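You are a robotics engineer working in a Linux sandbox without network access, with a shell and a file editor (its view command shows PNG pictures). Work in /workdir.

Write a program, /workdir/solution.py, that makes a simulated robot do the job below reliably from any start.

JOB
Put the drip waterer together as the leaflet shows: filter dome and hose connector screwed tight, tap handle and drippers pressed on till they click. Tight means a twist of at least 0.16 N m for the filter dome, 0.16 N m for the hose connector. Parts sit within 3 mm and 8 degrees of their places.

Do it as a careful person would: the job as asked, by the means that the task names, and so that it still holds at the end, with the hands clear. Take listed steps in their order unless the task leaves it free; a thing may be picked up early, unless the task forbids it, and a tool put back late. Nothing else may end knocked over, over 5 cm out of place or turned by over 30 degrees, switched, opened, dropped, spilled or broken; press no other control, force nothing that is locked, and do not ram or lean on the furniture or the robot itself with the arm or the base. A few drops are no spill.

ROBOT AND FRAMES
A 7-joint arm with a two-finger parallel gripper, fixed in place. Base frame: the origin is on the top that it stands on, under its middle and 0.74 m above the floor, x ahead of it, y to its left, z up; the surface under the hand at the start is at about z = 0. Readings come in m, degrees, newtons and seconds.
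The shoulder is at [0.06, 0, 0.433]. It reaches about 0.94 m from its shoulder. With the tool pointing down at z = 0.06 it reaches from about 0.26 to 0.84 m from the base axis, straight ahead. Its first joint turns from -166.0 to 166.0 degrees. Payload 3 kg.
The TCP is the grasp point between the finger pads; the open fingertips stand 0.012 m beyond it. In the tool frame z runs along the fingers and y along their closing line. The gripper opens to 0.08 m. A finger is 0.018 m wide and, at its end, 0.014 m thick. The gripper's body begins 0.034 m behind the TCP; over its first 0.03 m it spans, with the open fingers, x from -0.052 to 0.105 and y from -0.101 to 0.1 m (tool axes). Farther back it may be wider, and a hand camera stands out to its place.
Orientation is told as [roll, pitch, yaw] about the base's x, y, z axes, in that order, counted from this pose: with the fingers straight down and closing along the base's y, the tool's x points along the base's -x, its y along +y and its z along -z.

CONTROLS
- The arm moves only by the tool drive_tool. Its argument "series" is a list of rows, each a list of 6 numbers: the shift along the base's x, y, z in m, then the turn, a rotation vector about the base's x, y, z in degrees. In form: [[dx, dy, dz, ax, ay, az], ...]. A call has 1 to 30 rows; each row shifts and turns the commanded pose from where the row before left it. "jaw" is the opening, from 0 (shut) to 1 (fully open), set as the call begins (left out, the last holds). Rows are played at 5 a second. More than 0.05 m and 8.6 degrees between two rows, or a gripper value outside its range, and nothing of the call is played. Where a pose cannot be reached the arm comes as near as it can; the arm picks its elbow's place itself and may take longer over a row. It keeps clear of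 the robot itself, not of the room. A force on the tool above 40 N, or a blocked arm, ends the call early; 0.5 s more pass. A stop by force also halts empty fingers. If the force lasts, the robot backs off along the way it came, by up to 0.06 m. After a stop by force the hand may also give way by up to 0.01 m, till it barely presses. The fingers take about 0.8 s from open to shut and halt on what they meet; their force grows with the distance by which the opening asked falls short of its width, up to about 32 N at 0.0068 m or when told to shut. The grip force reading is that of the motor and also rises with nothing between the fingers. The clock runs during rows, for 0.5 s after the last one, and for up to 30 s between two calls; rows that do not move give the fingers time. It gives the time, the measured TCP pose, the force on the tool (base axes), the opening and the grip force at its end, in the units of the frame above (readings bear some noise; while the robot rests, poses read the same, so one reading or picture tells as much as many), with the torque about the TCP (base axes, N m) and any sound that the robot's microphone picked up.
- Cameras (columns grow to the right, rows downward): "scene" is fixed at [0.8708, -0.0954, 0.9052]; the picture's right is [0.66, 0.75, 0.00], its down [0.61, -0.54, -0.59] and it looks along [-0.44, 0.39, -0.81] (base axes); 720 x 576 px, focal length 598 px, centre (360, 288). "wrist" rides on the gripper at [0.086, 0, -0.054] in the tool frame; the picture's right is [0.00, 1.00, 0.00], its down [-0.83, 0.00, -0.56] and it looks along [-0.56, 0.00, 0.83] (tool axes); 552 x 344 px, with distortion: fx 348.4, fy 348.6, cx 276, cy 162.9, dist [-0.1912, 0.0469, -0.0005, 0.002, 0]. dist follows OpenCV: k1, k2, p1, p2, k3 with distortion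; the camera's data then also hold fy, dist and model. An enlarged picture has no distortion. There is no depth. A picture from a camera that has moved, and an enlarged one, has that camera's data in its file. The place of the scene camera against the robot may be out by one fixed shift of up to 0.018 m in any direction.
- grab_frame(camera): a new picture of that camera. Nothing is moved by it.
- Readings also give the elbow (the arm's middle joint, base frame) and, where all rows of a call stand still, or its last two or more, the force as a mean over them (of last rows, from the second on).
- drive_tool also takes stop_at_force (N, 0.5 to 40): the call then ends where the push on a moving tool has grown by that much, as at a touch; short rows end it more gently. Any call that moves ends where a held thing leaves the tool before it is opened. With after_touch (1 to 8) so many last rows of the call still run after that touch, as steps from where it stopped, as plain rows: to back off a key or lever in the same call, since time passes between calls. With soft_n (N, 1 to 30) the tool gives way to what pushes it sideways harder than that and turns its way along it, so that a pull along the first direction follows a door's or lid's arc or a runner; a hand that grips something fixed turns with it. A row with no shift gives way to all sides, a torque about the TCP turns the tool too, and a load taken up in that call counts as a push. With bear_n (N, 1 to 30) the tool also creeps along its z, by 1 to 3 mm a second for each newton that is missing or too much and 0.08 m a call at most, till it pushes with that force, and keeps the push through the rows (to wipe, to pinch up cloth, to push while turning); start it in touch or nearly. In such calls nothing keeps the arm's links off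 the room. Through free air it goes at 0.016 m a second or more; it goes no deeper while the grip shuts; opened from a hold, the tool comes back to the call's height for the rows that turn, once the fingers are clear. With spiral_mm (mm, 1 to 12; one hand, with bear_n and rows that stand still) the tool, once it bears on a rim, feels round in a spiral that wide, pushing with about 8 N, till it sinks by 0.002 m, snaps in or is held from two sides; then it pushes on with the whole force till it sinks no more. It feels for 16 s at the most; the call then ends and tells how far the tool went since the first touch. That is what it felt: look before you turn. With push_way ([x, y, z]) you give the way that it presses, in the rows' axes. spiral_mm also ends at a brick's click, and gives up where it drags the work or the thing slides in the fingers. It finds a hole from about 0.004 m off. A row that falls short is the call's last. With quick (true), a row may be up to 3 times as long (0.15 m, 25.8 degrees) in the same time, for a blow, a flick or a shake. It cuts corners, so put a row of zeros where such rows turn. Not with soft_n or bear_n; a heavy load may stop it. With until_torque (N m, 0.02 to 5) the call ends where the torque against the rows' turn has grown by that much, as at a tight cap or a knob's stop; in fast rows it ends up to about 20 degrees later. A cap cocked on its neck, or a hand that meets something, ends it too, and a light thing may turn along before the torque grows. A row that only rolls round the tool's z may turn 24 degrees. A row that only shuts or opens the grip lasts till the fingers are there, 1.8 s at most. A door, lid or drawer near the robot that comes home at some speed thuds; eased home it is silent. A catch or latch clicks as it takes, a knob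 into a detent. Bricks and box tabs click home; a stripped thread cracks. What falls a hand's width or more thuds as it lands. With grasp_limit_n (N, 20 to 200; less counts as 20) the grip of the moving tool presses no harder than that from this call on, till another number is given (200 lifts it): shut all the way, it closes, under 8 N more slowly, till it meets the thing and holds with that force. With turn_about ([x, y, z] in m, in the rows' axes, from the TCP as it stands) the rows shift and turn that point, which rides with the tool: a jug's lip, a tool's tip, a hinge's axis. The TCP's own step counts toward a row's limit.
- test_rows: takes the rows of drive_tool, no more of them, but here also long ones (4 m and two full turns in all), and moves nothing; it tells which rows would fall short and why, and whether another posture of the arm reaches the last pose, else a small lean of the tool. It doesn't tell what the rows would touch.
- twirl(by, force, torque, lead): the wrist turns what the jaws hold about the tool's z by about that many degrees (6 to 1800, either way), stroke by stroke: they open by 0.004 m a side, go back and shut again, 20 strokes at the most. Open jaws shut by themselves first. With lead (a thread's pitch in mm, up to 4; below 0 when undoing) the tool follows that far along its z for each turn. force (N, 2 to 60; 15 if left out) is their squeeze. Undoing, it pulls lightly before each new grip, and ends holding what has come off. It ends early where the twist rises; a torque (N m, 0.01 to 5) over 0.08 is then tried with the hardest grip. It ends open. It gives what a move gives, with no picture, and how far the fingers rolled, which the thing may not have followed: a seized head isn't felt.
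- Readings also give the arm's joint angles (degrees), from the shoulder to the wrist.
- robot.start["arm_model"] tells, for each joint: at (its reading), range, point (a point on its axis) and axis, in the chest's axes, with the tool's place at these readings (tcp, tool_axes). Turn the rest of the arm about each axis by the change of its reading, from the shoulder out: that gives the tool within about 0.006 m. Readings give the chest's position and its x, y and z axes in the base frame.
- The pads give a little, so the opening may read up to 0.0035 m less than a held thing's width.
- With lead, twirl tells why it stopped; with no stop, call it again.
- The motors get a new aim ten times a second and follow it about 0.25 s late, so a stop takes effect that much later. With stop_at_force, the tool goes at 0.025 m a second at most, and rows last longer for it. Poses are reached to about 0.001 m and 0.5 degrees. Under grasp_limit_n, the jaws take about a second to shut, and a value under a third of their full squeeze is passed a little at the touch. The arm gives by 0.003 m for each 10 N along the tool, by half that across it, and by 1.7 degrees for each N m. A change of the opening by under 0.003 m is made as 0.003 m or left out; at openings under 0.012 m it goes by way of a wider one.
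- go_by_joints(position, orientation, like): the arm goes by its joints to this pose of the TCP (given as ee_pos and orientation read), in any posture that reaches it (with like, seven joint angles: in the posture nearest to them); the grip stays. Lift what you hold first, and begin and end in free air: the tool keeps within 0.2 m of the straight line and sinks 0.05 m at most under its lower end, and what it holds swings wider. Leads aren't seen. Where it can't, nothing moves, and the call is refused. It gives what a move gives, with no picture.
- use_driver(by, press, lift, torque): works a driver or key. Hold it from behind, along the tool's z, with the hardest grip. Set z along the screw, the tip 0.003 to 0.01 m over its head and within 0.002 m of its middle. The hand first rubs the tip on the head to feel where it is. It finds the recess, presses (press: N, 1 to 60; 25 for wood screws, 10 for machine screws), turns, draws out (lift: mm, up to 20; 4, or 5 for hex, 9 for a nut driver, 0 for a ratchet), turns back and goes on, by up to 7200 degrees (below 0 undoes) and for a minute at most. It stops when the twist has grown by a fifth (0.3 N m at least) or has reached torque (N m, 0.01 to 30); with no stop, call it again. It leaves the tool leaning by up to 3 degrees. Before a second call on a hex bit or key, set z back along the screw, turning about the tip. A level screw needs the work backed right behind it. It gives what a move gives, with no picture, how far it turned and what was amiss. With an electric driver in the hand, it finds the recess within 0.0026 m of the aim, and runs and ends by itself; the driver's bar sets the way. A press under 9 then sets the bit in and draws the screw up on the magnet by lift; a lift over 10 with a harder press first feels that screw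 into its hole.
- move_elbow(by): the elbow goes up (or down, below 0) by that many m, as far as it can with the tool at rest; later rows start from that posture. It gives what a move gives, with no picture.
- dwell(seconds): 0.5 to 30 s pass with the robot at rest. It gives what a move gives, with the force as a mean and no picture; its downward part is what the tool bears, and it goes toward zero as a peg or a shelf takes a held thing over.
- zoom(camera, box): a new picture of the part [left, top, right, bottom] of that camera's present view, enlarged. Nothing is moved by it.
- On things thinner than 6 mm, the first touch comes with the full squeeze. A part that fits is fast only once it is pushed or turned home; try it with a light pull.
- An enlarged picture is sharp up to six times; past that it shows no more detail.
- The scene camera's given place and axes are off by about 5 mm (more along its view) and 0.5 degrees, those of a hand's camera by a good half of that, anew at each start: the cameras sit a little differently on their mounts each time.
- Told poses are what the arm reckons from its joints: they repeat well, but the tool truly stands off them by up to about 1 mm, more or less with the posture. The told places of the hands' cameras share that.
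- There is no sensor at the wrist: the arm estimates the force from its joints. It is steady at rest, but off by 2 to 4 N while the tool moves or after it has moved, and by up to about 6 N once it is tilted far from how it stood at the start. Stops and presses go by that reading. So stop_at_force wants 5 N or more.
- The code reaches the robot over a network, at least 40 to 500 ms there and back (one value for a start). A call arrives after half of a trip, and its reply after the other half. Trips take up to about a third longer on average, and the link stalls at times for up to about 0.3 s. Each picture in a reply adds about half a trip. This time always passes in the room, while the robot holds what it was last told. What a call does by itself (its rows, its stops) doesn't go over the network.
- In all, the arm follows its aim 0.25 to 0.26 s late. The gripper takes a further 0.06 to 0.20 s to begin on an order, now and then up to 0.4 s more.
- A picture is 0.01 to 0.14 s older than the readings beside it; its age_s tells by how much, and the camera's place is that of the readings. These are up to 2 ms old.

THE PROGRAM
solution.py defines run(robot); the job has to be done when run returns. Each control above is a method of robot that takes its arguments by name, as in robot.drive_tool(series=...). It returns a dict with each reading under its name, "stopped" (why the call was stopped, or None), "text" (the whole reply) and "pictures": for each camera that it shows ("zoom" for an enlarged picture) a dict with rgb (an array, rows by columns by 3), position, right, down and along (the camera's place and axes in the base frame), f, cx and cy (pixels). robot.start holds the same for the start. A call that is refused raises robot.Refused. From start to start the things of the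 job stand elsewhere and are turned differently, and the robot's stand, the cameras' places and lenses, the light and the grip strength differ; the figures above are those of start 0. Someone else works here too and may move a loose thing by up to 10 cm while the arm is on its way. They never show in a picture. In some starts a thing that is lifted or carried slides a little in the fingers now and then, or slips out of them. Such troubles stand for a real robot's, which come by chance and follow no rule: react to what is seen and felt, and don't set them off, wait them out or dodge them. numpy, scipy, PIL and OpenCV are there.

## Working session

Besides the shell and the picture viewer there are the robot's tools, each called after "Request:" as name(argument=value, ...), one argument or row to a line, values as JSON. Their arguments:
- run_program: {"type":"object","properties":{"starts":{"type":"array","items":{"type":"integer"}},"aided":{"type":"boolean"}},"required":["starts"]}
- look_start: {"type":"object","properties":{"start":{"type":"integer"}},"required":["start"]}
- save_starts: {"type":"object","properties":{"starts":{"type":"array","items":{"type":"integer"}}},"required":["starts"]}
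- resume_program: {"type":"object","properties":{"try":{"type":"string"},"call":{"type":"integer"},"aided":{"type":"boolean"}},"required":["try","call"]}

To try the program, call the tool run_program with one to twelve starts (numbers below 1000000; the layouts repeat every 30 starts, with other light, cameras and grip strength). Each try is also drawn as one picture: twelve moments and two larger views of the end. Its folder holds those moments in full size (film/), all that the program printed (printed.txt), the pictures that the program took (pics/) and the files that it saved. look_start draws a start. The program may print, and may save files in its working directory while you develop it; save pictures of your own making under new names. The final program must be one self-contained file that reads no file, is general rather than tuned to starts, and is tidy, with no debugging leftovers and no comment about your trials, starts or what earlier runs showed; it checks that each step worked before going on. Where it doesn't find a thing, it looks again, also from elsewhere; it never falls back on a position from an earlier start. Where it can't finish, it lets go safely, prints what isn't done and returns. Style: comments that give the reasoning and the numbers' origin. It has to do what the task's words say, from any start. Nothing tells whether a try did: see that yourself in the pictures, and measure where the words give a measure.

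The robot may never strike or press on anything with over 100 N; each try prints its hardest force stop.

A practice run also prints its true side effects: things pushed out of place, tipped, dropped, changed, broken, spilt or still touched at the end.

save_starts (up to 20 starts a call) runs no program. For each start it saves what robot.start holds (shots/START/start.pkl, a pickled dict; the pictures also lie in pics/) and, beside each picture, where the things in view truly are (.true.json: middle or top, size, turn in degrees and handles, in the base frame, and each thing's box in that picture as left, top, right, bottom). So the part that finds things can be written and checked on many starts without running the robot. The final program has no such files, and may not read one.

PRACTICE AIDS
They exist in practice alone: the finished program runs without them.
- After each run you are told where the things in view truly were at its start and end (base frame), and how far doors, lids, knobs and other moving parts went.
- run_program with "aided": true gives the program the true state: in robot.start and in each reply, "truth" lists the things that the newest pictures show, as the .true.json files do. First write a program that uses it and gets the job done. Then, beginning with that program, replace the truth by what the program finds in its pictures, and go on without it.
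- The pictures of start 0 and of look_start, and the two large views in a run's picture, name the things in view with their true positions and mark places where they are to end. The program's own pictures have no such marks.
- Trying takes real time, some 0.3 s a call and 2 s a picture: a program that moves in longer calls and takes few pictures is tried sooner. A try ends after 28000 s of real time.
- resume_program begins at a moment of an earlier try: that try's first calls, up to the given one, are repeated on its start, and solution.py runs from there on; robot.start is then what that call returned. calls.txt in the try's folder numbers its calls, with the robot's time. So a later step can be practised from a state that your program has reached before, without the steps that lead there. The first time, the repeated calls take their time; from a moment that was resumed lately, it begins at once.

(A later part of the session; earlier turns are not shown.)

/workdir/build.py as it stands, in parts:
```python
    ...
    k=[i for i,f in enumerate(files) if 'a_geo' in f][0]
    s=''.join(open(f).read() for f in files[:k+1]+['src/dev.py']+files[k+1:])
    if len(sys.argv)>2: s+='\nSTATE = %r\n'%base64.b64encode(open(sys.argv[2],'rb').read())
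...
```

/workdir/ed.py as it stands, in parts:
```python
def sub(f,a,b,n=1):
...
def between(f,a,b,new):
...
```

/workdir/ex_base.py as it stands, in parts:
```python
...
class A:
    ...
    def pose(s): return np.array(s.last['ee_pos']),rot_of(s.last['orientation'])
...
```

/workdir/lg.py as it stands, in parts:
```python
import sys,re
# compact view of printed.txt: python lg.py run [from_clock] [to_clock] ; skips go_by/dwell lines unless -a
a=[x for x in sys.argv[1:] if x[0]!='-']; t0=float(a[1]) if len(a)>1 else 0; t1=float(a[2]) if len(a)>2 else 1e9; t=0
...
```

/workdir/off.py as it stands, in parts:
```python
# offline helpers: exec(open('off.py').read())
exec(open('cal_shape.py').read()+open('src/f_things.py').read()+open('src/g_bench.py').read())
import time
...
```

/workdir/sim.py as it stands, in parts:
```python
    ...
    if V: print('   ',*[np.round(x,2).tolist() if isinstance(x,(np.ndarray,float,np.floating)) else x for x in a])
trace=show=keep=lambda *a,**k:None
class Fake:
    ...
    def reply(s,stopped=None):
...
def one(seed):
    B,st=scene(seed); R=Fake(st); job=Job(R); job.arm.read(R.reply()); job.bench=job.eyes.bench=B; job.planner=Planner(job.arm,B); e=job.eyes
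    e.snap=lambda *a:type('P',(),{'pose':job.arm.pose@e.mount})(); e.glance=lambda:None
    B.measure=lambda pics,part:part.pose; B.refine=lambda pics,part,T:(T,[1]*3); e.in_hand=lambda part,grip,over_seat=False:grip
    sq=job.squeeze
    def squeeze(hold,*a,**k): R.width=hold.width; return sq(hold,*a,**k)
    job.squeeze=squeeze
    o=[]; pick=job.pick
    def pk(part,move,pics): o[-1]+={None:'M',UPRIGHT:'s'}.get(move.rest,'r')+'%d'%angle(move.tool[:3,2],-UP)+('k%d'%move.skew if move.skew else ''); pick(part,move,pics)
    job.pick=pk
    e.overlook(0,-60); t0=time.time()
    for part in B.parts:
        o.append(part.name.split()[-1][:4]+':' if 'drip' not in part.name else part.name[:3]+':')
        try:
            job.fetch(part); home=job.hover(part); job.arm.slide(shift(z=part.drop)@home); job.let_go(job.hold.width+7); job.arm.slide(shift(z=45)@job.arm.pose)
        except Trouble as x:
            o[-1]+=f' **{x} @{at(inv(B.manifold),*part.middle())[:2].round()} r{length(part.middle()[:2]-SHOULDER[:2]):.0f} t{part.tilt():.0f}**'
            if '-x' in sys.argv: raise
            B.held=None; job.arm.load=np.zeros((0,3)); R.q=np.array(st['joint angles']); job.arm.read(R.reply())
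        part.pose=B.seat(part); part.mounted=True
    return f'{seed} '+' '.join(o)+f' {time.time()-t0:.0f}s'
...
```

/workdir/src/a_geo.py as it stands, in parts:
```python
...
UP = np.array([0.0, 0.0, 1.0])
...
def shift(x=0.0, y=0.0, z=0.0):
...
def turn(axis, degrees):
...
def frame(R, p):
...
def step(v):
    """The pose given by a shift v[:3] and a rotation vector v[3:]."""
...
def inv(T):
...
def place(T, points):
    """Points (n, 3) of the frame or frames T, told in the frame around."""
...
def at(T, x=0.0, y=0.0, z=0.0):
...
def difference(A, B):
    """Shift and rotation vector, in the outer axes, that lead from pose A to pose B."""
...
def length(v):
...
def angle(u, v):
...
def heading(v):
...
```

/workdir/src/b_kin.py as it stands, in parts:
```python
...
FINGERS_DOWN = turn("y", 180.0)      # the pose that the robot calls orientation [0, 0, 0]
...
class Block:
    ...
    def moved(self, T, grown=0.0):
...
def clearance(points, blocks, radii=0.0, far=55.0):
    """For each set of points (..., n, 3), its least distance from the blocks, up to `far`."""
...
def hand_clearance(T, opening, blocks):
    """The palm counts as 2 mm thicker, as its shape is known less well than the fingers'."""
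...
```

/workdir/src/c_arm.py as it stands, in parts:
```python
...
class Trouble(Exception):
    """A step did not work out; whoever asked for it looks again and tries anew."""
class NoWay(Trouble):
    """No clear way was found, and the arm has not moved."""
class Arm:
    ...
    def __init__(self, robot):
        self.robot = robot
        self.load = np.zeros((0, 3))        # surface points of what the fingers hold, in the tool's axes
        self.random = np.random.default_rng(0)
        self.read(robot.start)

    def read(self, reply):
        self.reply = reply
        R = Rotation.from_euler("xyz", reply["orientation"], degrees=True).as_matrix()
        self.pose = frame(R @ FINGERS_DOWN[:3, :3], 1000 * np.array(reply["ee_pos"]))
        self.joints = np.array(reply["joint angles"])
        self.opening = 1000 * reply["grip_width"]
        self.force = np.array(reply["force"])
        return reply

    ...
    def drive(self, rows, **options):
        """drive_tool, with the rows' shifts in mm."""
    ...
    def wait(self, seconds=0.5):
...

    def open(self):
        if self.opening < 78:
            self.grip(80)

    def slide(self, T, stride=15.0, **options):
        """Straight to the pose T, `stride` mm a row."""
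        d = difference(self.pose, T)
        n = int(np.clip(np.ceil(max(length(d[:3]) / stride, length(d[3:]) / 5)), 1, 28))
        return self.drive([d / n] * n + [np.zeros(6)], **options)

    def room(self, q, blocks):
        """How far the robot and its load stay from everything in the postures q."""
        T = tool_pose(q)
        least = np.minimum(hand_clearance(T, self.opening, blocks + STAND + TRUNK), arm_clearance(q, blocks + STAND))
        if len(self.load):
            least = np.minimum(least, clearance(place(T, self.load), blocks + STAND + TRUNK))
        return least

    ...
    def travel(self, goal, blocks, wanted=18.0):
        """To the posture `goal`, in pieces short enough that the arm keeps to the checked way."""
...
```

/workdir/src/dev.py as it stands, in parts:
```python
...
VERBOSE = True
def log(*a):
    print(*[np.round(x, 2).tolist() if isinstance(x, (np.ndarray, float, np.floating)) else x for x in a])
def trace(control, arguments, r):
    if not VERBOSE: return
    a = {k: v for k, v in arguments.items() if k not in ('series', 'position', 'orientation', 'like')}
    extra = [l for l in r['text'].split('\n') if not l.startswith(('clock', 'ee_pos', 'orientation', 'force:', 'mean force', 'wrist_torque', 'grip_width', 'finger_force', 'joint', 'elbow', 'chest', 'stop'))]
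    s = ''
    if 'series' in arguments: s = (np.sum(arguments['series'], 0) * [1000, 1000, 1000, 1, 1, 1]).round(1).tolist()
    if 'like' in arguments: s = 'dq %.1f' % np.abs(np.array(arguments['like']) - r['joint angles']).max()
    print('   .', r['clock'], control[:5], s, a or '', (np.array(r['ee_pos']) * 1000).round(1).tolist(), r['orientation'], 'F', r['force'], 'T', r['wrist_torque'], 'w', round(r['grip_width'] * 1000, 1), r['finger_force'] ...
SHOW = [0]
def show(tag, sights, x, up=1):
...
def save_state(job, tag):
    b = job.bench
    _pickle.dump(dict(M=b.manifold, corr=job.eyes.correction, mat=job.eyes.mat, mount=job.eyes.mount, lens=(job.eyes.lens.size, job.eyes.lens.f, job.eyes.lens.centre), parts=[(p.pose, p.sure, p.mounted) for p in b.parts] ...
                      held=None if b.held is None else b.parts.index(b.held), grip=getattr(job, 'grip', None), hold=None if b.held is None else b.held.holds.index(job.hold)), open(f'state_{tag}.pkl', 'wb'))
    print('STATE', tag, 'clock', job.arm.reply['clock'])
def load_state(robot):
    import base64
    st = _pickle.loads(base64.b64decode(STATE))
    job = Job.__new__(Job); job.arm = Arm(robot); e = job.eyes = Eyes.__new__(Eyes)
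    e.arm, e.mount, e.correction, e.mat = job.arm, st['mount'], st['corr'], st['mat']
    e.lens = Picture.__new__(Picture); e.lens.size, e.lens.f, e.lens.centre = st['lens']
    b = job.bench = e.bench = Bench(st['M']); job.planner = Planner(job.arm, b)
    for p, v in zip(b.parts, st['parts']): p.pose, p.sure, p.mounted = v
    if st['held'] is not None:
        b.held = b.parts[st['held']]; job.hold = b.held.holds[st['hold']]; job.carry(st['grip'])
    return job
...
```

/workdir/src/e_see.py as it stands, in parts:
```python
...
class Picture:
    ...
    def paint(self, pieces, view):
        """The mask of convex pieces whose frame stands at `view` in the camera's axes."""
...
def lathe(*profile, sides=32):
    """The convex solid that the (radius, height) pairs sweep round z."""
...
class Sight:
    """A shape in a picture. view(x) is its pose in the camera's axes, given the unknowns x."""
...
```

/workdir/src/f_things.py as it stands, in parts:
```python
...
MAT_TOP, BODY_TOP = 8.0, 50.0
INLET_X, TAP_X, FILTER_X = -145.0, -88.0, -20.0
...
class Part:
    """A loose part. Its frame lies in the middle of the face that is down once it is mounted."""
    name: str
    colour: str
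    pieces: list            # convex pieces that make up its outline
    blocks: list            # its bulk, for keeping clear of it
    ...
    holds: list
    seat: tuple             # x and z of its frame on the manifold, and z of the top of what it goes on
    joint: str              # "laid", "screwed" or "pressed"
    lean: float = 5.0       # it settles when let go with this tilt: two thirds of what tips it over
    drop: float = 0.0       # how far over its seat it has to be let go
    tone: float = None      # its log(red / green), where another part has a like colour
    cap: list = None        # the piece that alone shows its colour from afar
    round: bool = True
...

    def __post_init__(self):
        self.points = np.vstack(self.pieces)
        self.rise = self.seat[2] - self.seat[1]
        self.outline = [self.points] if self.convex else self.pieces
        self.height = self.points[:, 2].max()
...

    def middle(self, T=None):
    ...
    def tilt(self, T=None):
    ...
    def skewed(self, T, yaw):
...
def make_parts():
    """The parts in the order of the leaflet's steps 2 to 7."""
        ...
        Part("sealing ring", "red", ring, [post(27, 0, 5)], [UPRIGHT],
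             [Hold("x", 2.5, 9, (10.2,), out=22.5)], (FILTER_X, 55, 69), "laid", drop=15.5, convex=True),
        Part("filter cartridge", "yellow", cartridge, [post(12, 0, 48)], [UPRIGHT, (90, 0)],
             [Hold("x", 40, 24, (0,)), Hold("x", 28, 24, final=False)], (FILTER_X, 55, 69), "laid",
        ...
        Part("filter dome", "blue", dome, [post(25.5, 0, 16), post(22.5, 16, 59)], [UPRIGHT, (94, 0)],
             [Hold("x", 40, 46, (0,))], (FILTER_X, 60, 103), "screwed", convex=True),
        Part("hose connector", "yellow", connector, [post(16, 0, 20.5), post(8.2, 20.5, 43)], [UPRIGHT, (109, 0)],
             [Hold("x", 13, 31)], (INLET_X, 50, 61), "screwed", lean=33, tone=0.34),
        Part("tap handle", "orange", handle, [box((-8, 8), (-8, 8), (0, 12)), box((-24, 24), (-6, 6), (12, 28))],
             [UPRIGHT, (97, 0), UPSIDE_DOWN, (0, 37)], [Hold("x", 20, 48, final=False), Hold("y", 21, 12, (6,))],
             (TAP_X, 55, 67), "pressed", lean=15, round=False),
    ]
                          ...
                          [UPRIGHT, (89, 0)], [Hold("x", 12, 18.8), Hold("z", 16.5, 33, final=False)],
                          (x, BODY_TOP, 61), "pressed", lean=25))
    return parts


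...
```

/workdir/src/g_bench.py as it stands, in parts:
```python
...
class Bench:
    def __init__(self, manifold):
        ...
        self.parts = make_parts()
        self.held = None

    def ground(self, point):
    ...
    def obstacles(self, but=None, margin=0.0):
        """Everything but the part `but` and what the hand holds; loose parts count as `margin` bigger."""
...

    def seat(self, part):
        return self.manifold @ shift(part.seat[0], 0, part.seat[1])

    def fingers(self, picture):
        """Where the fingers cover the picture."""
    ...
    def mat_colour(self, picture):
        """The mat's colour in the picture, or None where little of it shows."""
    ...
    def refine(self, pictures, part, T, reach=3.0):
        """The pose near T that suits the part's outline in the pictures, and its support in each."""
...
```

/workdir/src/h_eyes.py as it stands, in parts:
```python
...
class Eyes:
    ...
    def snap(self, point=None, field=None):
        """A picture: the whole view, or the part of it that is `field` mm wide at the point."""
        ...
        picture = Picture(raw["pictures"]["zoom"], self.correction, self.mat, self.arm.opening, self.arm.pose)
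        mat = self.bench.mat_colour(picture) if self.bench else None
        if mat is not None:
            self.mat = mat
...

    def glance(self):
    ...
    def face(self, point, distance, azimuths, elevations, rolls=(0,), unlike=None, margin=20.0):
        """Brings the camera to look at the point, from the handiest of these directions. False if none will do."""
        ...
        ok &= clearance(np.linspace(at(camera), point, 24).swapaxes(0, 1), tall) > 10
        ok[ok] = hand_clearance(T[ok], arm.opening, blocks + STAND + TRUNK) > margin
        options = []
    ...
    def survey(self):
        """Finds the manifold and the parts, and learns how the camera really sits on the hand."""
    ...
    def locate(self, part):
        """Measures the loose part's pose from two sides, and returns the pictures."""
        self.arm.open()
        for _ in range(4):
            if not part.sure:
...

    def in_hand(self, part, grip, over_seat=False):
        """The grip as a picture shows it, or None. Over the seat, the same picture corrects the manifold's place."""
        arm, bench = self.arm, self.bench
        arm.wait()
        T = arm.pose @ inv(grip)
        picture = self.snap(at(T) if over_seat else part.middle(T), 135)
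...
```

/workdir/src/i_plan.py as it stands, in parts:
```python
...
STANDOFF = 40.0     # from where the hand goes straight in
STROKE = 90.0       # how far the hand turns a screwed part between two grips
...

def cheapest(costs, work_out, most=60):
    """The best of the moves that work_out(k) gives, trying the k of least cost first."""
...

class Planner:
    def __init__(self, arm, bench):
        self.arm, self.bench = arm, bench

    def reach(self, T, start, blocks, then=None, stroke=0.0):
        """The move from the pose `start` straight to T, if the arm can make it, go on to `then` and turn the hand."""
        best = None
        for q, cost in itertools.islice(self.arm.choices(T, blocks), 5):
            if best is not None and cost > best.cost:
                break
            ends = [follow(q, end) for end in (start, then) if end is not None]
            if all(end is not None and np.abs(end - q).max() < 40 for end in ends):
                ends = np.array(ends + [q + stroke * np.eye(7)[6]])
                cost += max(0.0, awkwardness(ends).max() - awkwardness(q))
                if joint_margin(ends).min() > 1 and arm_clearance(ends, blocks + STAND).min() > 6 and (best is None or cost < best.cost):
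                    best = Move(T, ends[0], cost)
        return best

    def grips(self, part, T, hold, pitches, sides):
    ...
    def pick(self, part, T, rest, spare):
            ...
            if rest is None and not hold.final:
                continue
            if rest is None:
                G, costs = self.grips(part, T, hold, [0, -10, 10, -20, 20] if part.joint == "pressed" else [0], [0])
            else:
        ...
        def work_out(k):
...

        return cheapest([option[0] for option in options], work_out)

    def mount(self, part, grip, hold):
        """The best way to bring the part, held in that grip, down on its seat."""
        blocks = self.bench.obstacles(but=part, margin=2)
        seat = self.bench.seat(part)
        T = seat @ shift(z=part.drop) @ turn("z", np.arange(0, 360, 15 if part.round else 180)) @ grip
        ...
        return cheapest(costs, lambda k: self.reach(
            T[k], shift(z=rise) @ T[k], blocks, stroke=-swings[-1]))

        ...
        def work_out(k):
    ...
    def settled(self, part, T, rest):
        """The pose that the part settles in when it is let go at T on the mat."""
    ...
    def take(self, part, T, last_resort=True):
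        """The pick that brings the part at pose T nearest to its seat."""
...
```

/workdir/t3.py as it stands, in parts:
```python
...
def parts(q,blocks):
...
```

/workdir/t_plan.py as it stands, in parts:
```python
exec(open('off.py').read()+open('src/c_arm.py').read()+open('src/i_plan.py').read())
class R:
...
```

```bash
cd /workdir
python - <<'E'
from ed import *
sub('src/dev.py','def log(*a):\n','''_LOG = []
def note(*a):
    if not _LOG: _LOG.append(open('log.txt', 'w'))
    print(*a, file=_LOG[0], flush=True)
def log(*a):
''')
sub('src/dev.py','    print(*[np.round','    note(*[np.round')
sub('src/dev.py',"    print('   .'","    note('   .'")
sub('src/dev.py',"    print('STATE'","    note('STATE'")
sub('src/dev.py',"grip=getattr(job, 'grip', None), hold=None if b.held is None else b.held.holds.index(job.hold))","grip=b.grip, hold=None if b.held is None else b.held.holds.index(job.hold))")
sub('src/dev.py',"job = Job.__new__(Job);","job = Job.__new__(Job); job.hold = job.home = None;")
sub('lg.py',"printed.txt","log.txt")
# seats
sub('src/f_things.py','(FILTER_X, 60, 103), "screwed", convex=True','(FILTER_X, 58.5, 69), "screwed", lean=25, over=103, convex=True')
sub('src/f_things.py','(INLET_X, 50, 61)','(INLET_X, 50.5, 61)')
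sub('src/f_things.py','(TAP_X, 55, 67)','(TAP_X, 56, 67)')
sub('src/f_things.py','(x, BODY_TOP, 61), "pressed", lean=25','(x, 50.5, 61), "clicked", lean=25, push=(21.5, 9)')
sub('src/f_things.py','"pressed", lean=15, round','"clicked", lean=15, push=(28, 0), round')
sub('src/f_things.py','''(FILTER_X, 55, 69), "laid",
             tone''','''(FILTER_X, 55, 69), "pushed",
             lean=15, push=(48, 0), tone''')
sub('src/f_things.py','''"laid", "screwed" or "pressed"''','''"laid", "pushed", "screwed" or "clicked"''')
sub('src/f_things.py','''    tone: float = None ''','''    over: float = 0.0       # the top of anything higher that it has to pass over on its way down
    push: tuple = None      # the height of the face that fingertips can press on, and their opening for it
    tone: float = None ''')
sub('src/f_things.py','''        self.rise = self.seat[2] - self.seat[1]
''','''        self.rim = self.seat[2] - self.seat[1]
        self.rise = max(self.seat[2], self.over) - self.seat[1]
''')
sub('src/i_plan.py','part.joint == "pressed"','part.joint == "clicked"')
sub('src/g_bench.py','''        self.held = None
''','''        self.held = self.grip = None      # the part in the hand, and the tool's pose in that part's frame
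''')
# arm
sub('src/c_arm.py','''        self.read(robot.start)
''','''        self.heard = ""
        self.read(robot.start)
''')
sub('src/c_arm.py','''        self.force = np.array(reply["force"])
''','''        self.twist = reply["wrist_torque"][2]
        self.heard += "".join(line for line in reply["text"].splitlines() if line.startswith("heard"))
''')
between('src/c_arm.py','    def open(self)','    def slide','')
sub('src/c_arm.py','''    def room(self''','''    def feel(self, T, force=5):
        """Towards T until something is touched; at 5 mm a second the stop's lag adds only a millimetre."""
        return self.slide(T, stride=1.0, stop_at_force=force)

    def bear(self, force, **options):
        """Presses straight down with that force."""
        return self.drive(np.zeros((8, 6)), bear_n=force, push_way=[0, 0, -1], **options)

    def swing(self, axis, degrees, pace, **options):
        """Turns about the vertical through the point `axis`, `pace` degrees a row. Returns how far it got."""
        start, n = self.pose, int(np.ceil(abs(degrees) / pace))
        poses = shift(*axis) @ turn("z", np.linspace(0, degrees, n + 1)) @ shift(*-axis) @ start
        self.drive([difference(a, b) for a, b in zip(poses, poses[1:])] + [np.zeros(6)], **options)
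        return abs(difference(start, self.pose)[5])

    def room(self''')
# eyes
sub('src/h_eyes.py','''        self.arm.open()
''','')
sub('src/h_eyes.py','hand_clearance(T[ok], arm.opening, blocks','hand_clearance(T[ok], 80, blocks')
sub('src/h_eyes.py','''                continue
            arm.wait()
''','''                continue
            arm.grip(80)        # takes the fingers out of the view and lets the arm come to rest
''')
sub('src/h_eyes.py','''        mat = self.bench.mat_colour(picture) if self.bench else None
''','''        if self.bench and self.bench.held:
            self.bench.held.pose = self.arm.pose @ inv(self.bench.grip)
        mat = self.bench.mat_colour(picture) if self.bench else None
''')
sub('src/h_eyes.py','''    def in_hand(self, part, grip, over_seat=False):''','''    def in_hand(self, over_seat):''')
sub('src/h_eyes.py','''        arm, bench = self.arm, self.bench
        arm.wait()
        T =''','''        arm, bench, part, grip = self.arm, self.bench, self.bench.held, self.bench.grip
        arm.wait()
        T =''')
s=open('src/h_eyes.py').read().rstrip()+'''

    def inspect(self, part):
        """The part's shift and turn from its seat, in the manifold's axes; None if it isn't on it."""
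        bench, seat = self.bench, self.bench.seat(self.bench.parts[self.bench.parts.index(part)])
        self.arm.wait()
        for azimuth in (None, -60, -120):
            if azimuth is not None and not self.face(part.middle(seat), 190, heading(seat[:2, 0]) + azimuth + np.array([-20, 0, 20]), [50, 65]):
                continue
            picture = self.snap(part.middle(seat), 135)
            view = inv(picture.pose)
            hidden = bench.fingers(picture)
            if part.joint == "laid":
                hidden |= picture.paint([lathe((19, 55), (19, 70))], view @ bench.manifold @ shift(FILTER_X))
            for other in bench.parts:
                if other.mounted and other.seat[0] != part.seat[0]:
                    hidden |= picture.paint(other.pieces, view @ other.pose)
            for height in (0, 5, 10):
                sight = Sight(picture, part.outline, part.colour, lambda x: view @ seat @ step(x), hidden)
                x, _ = fit([sight], [0.7, 0.7, 6, 2, 2, 4], 3.5, np.r_[0.0, 0, height, 0, 0, 0])
                show(f"seated {part.name}", [sight], x)  # DEV
                log("seated?", part.name, x, sight.support, sight.count)  # DEV
                if sight.support > 0.55 and sight.count > 25:
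                    return x
        return None


'''
open('src/h_eyes.py','w').write(s.replace('self.bench.seat(self.bench.parts[self.bench.parts.index(part)])','self.bench.seat(part)'))
# planner
between('src/i_plan.py','def cheapest','class Planner','')
sub('src/i_plan.py','''        self.arm, self.bench = arm, bench

''','''        self.arm, self.bench = arm, bench
        self.whim = 0.0         # chance added to the costs, so that a new try need not repeat a failed one

    def cheapest(self, costs, work_out, most=60):
        """The best of the moves that work_out(k) gives, trying the k of least cost first."""
        costs, best = costs + self.whim * self.arm.random.uniform(size=len(costs)), None
        for tried, k in enumerate(np.argsort(costs)):
            if not np.isfinite(costs[k]) or (best is not None and (costs[k] + 0.4 > best.cost or tried > most)):
                break
            move = work_out(k)
            if move is not None:
                move.cost += costs[k]
                best = move if best is None or move.cost < best.cost else best
        return best

''')
sub('src/i_plan.py','return cheapest(','return self.cheapest(',0)
sub('src/i_plan.py','self.cheapest([option[0] for option in options], work_out)','self.cheapest(np.array([option[0] for option in options]), work_out)')
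sub('src/i_plan.py','T[k], shift(z=rise) @ T[k], blocks, stroke=','T[k], shift(z=rise) @ T[k], blocks, shift(z=STANDOFF) @ T[k], stroke=')
E
cat > src/j_job.py <<'E'
# ---------------------------------------------------------------------------
# The job.
# ---------------------------------------------------------------------------

PITCH = 2.0         # of both threads; each takes about three turns
# Each part has to be tight with 0.16 N m. The twist reads with a scatter of 0.06 N m, so two
# readings have to pass it by twice that.
TIGHT = 0.28


class Job:
    def __init__(self, robot):
        self.arm = Arm(robot)
        self.eyes = Eyes(self.arm)
        self.bench = self.planner = None
        self.hold = None        # how the part in the hand is held
        self.home = None        # the tool's pose at which that part is home

    def prepare(self):
        self.eyes.survey()
        self.bench = self.eyes.bench
        self.planner = Planner(self.arm, self.bench)

    # Taking, holding and setting down

    def carry(self, grip):
        bench = self.bench
        bench.grip, bench.held.pose = grip, self.arm.pose @ inv(grip)
        self.arm.load = place(inv(grip), bench.held.skin)

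    def holding(self):
        """The pads give, so the opening may read up to 3.5 mm under the part's width."""
        return -4.5 < self.arm.opening - self.hold.width < 2.5

    def let_go(self, opening):
        if self.bench.held:
            self.carry(self.bench.grip)
        self.bench.held, self.arm.load = None, np.zeros((0, 3))
        self.arm.grip(opening)

    def check_hold(self, over_seat=False):
        """Measures how the part sits in the fingers by now. False if it is there but can't be made out."""
        grip = self.eyes.in_hand(over_seat)
        if not self.holding():
            raise Trouble(f"the {self.bench.held.name} has slipped out")
        if grip is not None:
            self.carry(grip)
        return grip is not None

    def pick(self, part, move, pictures):
        arm, bench = self.arm, self.bench
        grip = inv(part.skewed(part.pose, move.skew)) @ move.tool
        arm.grip(move.opening)
        arm.travel(move.start, bench.obstacles())
        # Round parts roll a little, and someone may have moved things while the arm was on its way.
        arm.wait()
        expected = part.pose
        self.eyes.glance()
        picture = self.eyes.snap(part.middle(expected), 70 + part.radius)
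        T, supports = bench.refine(pictures + [picture], part, expected)
        log("recheck", np.array(supports), difference(expected, T))  # DEV
        tool = part.skewed(T, move.skew) @ grip
        if supports[-1] < 0.4 or hand_clearance(tool, move.opening, bench.loose(but=part)) < 0:
            raise Trouble(f"things have moved round the {part.name}")
        part.pose = T
        arm.slide(tool @ shift(z=-8))
        arm.feel(tool, 7)
        miss = difference(np.eye(4), inv(tool) @ arm.pose)
        log("pick error", miss)  # DEV
        if length(miss[:3]) > 4:
            raise Trouble(f"the fingers met something before the {part.name}")
        self.hold = move.hold
        arm.grip(0, grasp_limit_n=20 if move.hold.out else 200)       # the ring is soft
        if not self.holding():
            arm.grip(move.opening)
            raise Trouble(f"the {part.name} was missed")
        bench.held = part
        self.carry(grip @ step(miss * [1, 0, 1, 0, 1, 0]))            # the pads have lined it up the other ways
        arm.slide(shift(z=20) @ arm.pose)
        self.check_hold()

    def put(self, *rests):
        """Sets the held part down on a free spot of the mat, in the first of the rests that its grip allows."""
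        arm, bench, part = self.arm, self.bench, self.bench.held
        for rest in rests:
            move = self.planner.put(part, bench.grip, self.hold, rest)
            if move is not None:
                break
        else:
            raise NoWay(f"there is no way to set the {part.name} down")
        arm.travel(move.start, bench.obstacles())
        known = self.check_hold()
        self.eyes.glance()
        tool = shift(z=MAT_TOP - place(part.pose, part.points)[:, 2].min()) @ arm.pose
        if min(hand_clearance(tool, self.hold.opening, bench.loose()), clearance(place(tool, arm.load), bench.loose())) < 2:
            raise Trouble(f"the spot for the {part.name} is no longer free")
        arm.slide(shift(z=6 if known else 22) @ tool)
        arm.feel(shift(z=-1.5) @ tool)
        log("put", place(arm.pose @ inv(bench.grip), part.points)[:, 2].min(), part.tilt(arm.pose @ inv(bench.grip)))  # DEV
        self.let_go(self.hold.opening)
        part.pose = self.planner.settled(part, part.pose, rest)
        arm.wait()
        arm.slide(arm.pose @ shift(z=-STANDOFF))

    def fetch(self, part):
        """Gets the part into the hand, upright. A lying part is first stood up and then taken anew from above."""
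        for _ in range(6):
            pictures = self.eyes.locate(part)
            move = self.planner.take(part, part.pose)
            if move is None:
                raise NoWay(f"the {part.name} can't be reached")
            log("take", part.name, move.hold.axis, move.rest, angle(move.tool[:3, 2], -UP), move.cost, move.skew)  # DEV
            self.pick(part, move, pictures)
            if move.rest is None:
                return
            self.put(move.rest, *part.rests)
        raise Trouble(f"the {part.name} does not stay standing")

    # Mounting

    def height(self):
        """How far the hand is over its place for the part that is home."""
        return self.arm.pose[2, 3] - self.home[2, 3]

    def hover(self, part):
        """Brings the held part over its seat, and measures both in one picture."""
        arm, bench = self.arm, self.bench
        for _ in range(3):
            planned = bench.grip
            move = self.planner.mount(part, planned, self.hold)
            if move is None:
                raise NoWay(f"there is no way to the seat of the {part.name}")
            arm.travel(move.start, bench.obstacles())
            if not self.check_hold(over_seat=True):
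                break
            slip = difference(planned, bench.grip)
            if length(slip[:3]) < 2 and length(slip[3:]) < 4:
                seat = bench.seat(part)
                spin = heading((inv(seat) @ part.pose)[:2, 0])
                self.home = seat @ turn("z", spin if part.round else 180 * round(spin / 180)) @ bench.grip
                return
        raise Trouble(f"the {part.name} has shifted in the fingers")

    def set_on(self, part):
        """Lowers the held part onto its fitting."""
        arm = self.arm
        self.hover(part)
        save_state(self, "hover%d" % self.bench.parts.index(part))  # DEV
        arm.heard = ""
        arm.slide(shift(z=max(part.rise, part.drop) + 5) @ self.home)
        if part.over:
            arm.slide(shift(z=part.rim + 4) @ self.home, stride=2, stop_at_force=6)
        arm.feel(shift(z=part.drop) @ self.home)
        log("touch", self.height())  # DEV
        if part.joint != "laid":
            arm.bear(6)
            log("bear", self.height())  # DEV
            if self.height() > part.rim - 2.5:       # it has not gone in, but stands on the rim
                arm.bear(10, spiral_mm=4)
                log("spiral", self.height())  # DEV
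                self.home[:2, 3] = arm.pose[:2, 3]
            if self.height() > part.rim - 1.5:
                raise Trouble(f"the {part.name} does not go on")
        if not self.holding():
            raise Trouble(f"the {part.name} has slipped out")
        part.mounted = True

    def release(self, part):
        self.let_go(self.hold.width + 7)
        part.pose = self.bench.seat(part)

    def come_back(self, part):
        """Brings the empty hand to where it let the part go."""
        arm, above = self.arm, shift(z=STANDOFF) @ self.home
        if length(arm.pose[:2, 3] - above[:2, 3]) > 5 or angle(arm.pose[:3, 0], above[:3, 0]) > 5:
            move = self.planner.reach(self.home, above, self.bench.obstacles(but=part), stroke=STROKE * (part.joint == "screwed"))
            if move is None:
                raise NoWay(f"there is no way back to the {part.name}")
            arm.grip(self.hold.width + 7)
            arm.travel(move.start, self.bench.obstacles())

    def press(self, part):
        """Pushes the part home: in the fingers as far as they hold it, then with the fingertips from above."""
        arm = self.arm
        if self.bench.held:
            for force in (11, 16):          # from about 18 N on it would slide in the fingers
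                if "snap" not in arm.heard:
                    arm.bear(force)
                    log("push", force, self.height(), arm.heard)  # DEV
            self.release(part)
            if "snap" in arm.heard:
                return
        else:
            self.come_back(part)
        top, opening = part.push
        on_top = self.home.copy()
        on_top[:3, 3] = at(self.bench.seat(part), z=top) - 12 * on_top[:3, 2]
        arm.slide(shift(z=part.rim + 5) @ on_top)
        arm.slide(shift(z=part.rim + 3) @ on_top)
        arm.grip(opening)
        arm.feel(on_top)
        for force in (15, 22, 29):          # push fits take up to about 25 N
            arm.bear(force)
            left = arm.pose[2, 3] - on_top[2, 3]
            log("press", force, left, arm.heard)  # DEV
            if "snap" in arm.heard or (part.joint == "pushed" and left < 1):
                return
        if left > 1.2:
            raise Trouble(f"the {part.name} does not go home")

    def screw(self, part):
        """Screws the part on, stroke by stroke, until it resists with more than the twist asked for."""
        arm, seat = self.arm, self.bench.seat(part)
        axis, idle, turned = seat[:3, 3], [0.0], 0.0
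        if self.bench.held:
            height = self.height()
        else:
            self.come_back(part)
            height = 0.0
        # After the first stroke the hand takes the part square and on its axis.
        square = seat @ turn("z", heading((inv(seat) @ self.home)[:2, 0]) - 180) @ shift(z=self.home[2, 3] - axis[2]) @ FINGERS_DOWN
        while turned < 6 * 360:
            if not self.bench.held:
                arm.slide(shift(z=max(0.0, height - PITCH * turned / 360)) @ square, stride=6)
                # The fingers slip on the part at about 0.6 N m with these grips, which spares the thread.
                arm.grip(0, grasp_limit_n=20 if self.hold.width > 40 else 200)
                if not self.holding():
                    raise Trouble(f"the {part.name} is not on its thread")
            left = STROKE
            while left > 10:
                went = arm.swing(axis, -left, 5, bear_n=5, push_way=[0, 0, -1], until_torque=0.25)
                left, turned = left - went, turned + went
                if not arm.reply["stopped"]:
                    idle.append(arm.twist)
                    break
                if left < 24:
                    break
                # The stop may have been the reading's scatter. Only the twist at rest tells, over one flat of the part.
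                twists = []
                for _ in range(8):
                    arm.swing(axis, -3, 3)
                    twists.append(arm.twist - np.median(idle))
                log("twists", turned, height - PITCH * turned / 360, np.array(twists))  # DEV
                if sorted(twists)[-2] > TIGHT:
                    self.release(part)
                    return
                left, turned = left - 24, turned + 24
            self.release(part)
            arm.drive([[0, 0, 0, 0, 0, (STROKE - left) / 5]] * 5)
        raise Trouble(f"the {part.name} does not get tight")

    def confirm(self, part):
        """Lifts the hand off and looks whether the part sits as the job asks, within 3 mm and 8 degrees."""
        self.arm.slide(shift(z=STANDOFF + part.drop) @ frame(self.arm.pose[:3, :3], self.home[:3, 3]))
        off = self.eyes.inspect(part)
        part.mounted = off is not None
        if off is None or length(off[:3]) > 3 or length(off[3:5 if part.round else 6]) > 8:
            raise Trouble(f"the {part.name} does not sit right")

    def back_off(self):
        """Leaves whatever the hand is at, and sets down what it still holds."""
        arm, part = self.arm, self.bench.held
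        if part and (part.mounted or not self.holding()):
            self.let_go(self.hold.width + 7)
            part.sure = 0.0
        arm.slide(shift(z=25) @ arm.pose, stride=3, stop_at_force=12)
        if self.bench.held:
            self.put(*part.rests)

    def fit(self, part):
        """One step of the leaflet, tried anew where something goes wrong."""
        for attempt in range(8):
            self.planner.whim = 0.5 * attempt
            try:
                if attempt:
                    self.back_off()
                if not part.mounted:
                    self.fetch(part)
                    self.set_on(part)
                {"laid": self.release, "screwed": self.screw}.get(part.joint, self.press)(part)
                self.confirm(part)
                return
            except Trouble as trouble:
                print(f"{trouble}; trying again")
                log("TROUBLE", trouble)  # DEV
        raise Trouble(f"the {part.name} could not be fitted")


def run(robot):
    job, done = Job(robot), 0
    try:
        job.prepare()
        for part in job.bench.parts:
            job.fit(part)
            done += 1
            save_state(job, "done%d" % done)  # DEV
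        print("The drip waterer is put together.")
    except Trouble as trouble:
        print(f"Stopped: {trouble}. Not fitted:", ", ".join(part.name for part in make_parts()[done:]))
        if job.bench:
            job.back_off()
E
python - <<'E'
from ed import *
sub('src/g_bench.py','''    def seat(self''','''    def loose(self, but=None):
        return [block.moved(part.pose) for part in self.parts for block in part.blocks
                if part.sure and not part.mounted and part not in (but, self.held)]

    def seat(self''')
sub('sim.py',"e.in_hand=lambda part,grip,over_seat=False:grip","e.in_hand=lambda o:B.grip")
sub('sim.py','''    sq=job.squeeze
    def squeeze(hold,*a,**k): R.width=hold.width; return sq(hold,*a,**k)
    job.squeeze=squeeze
''','')
sub('sim.py',"; pick(part,move,pics)","; R.width=move.hold.width; pick(part,move,pics)")
sub('sim.py',"home=job.hover(part); job.arm.slide(shift(z=part.drop)@home)","job.hover(part); job.arm.slide(shift(z=part.drop)@job.home)")
sub('sim.py',"trace=show=keep=","save_state=trace=show=keep=")
E
cat sim1.txt; python build.py; export OMP_NUM_THREADS=1; python sim.py 0 2
```

```text
39 ring:M0 cart:M0 dome:M0 conn:r0s57M0 hand: **the tap handle can't be reached @[149. -88.] r574 t97** red:s45M0 bla:s32M0 gre:s32M0 whi:r22s41M0 16s
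1772 lines
0 ring:M0 cart:M0 dome:M0 conn:s32M0 hand:s37M0 red:s49M0 bla:s45M0 gre:r34k24s36M0 whi:r28s29M0 24s
1 ring:M0 cart:M0 dome:M0 conn:s32M0 hand:s49M9 red:s49M10 bla:s49M9 gre:r12s20M19 whi:s49M9 35s
```

```bash
cd /workdir && ls && wc -l src/*.py
```

```text
build.py
cal.pkl
cal_man.py
cal_shape.py
dm.py
ed.py
ex2.py
ex3.py
ex_base.py
lay.pkl
lg.py
m1.py
m2.py
mont.py
off.py
pics
rect.py
runs
shots
sim.py
sim1.txt
solution.py
src
start0
t1.py
t2.py
t3.py
t_close.py
t_find.py
t_parts.py
t_plan.py
tr.py
v
   92 src/a_geo.py
  186 src/b_kin.py
  161 src/c_arm.py
   52 src/dev.py
  187 src/e_see.py
  219 src/f_things.py
  126 src/g_bench.py
  237 src/h_eyes.py
  211 src/i_plan.py
  301 src/j_job.py
 1772 total
```

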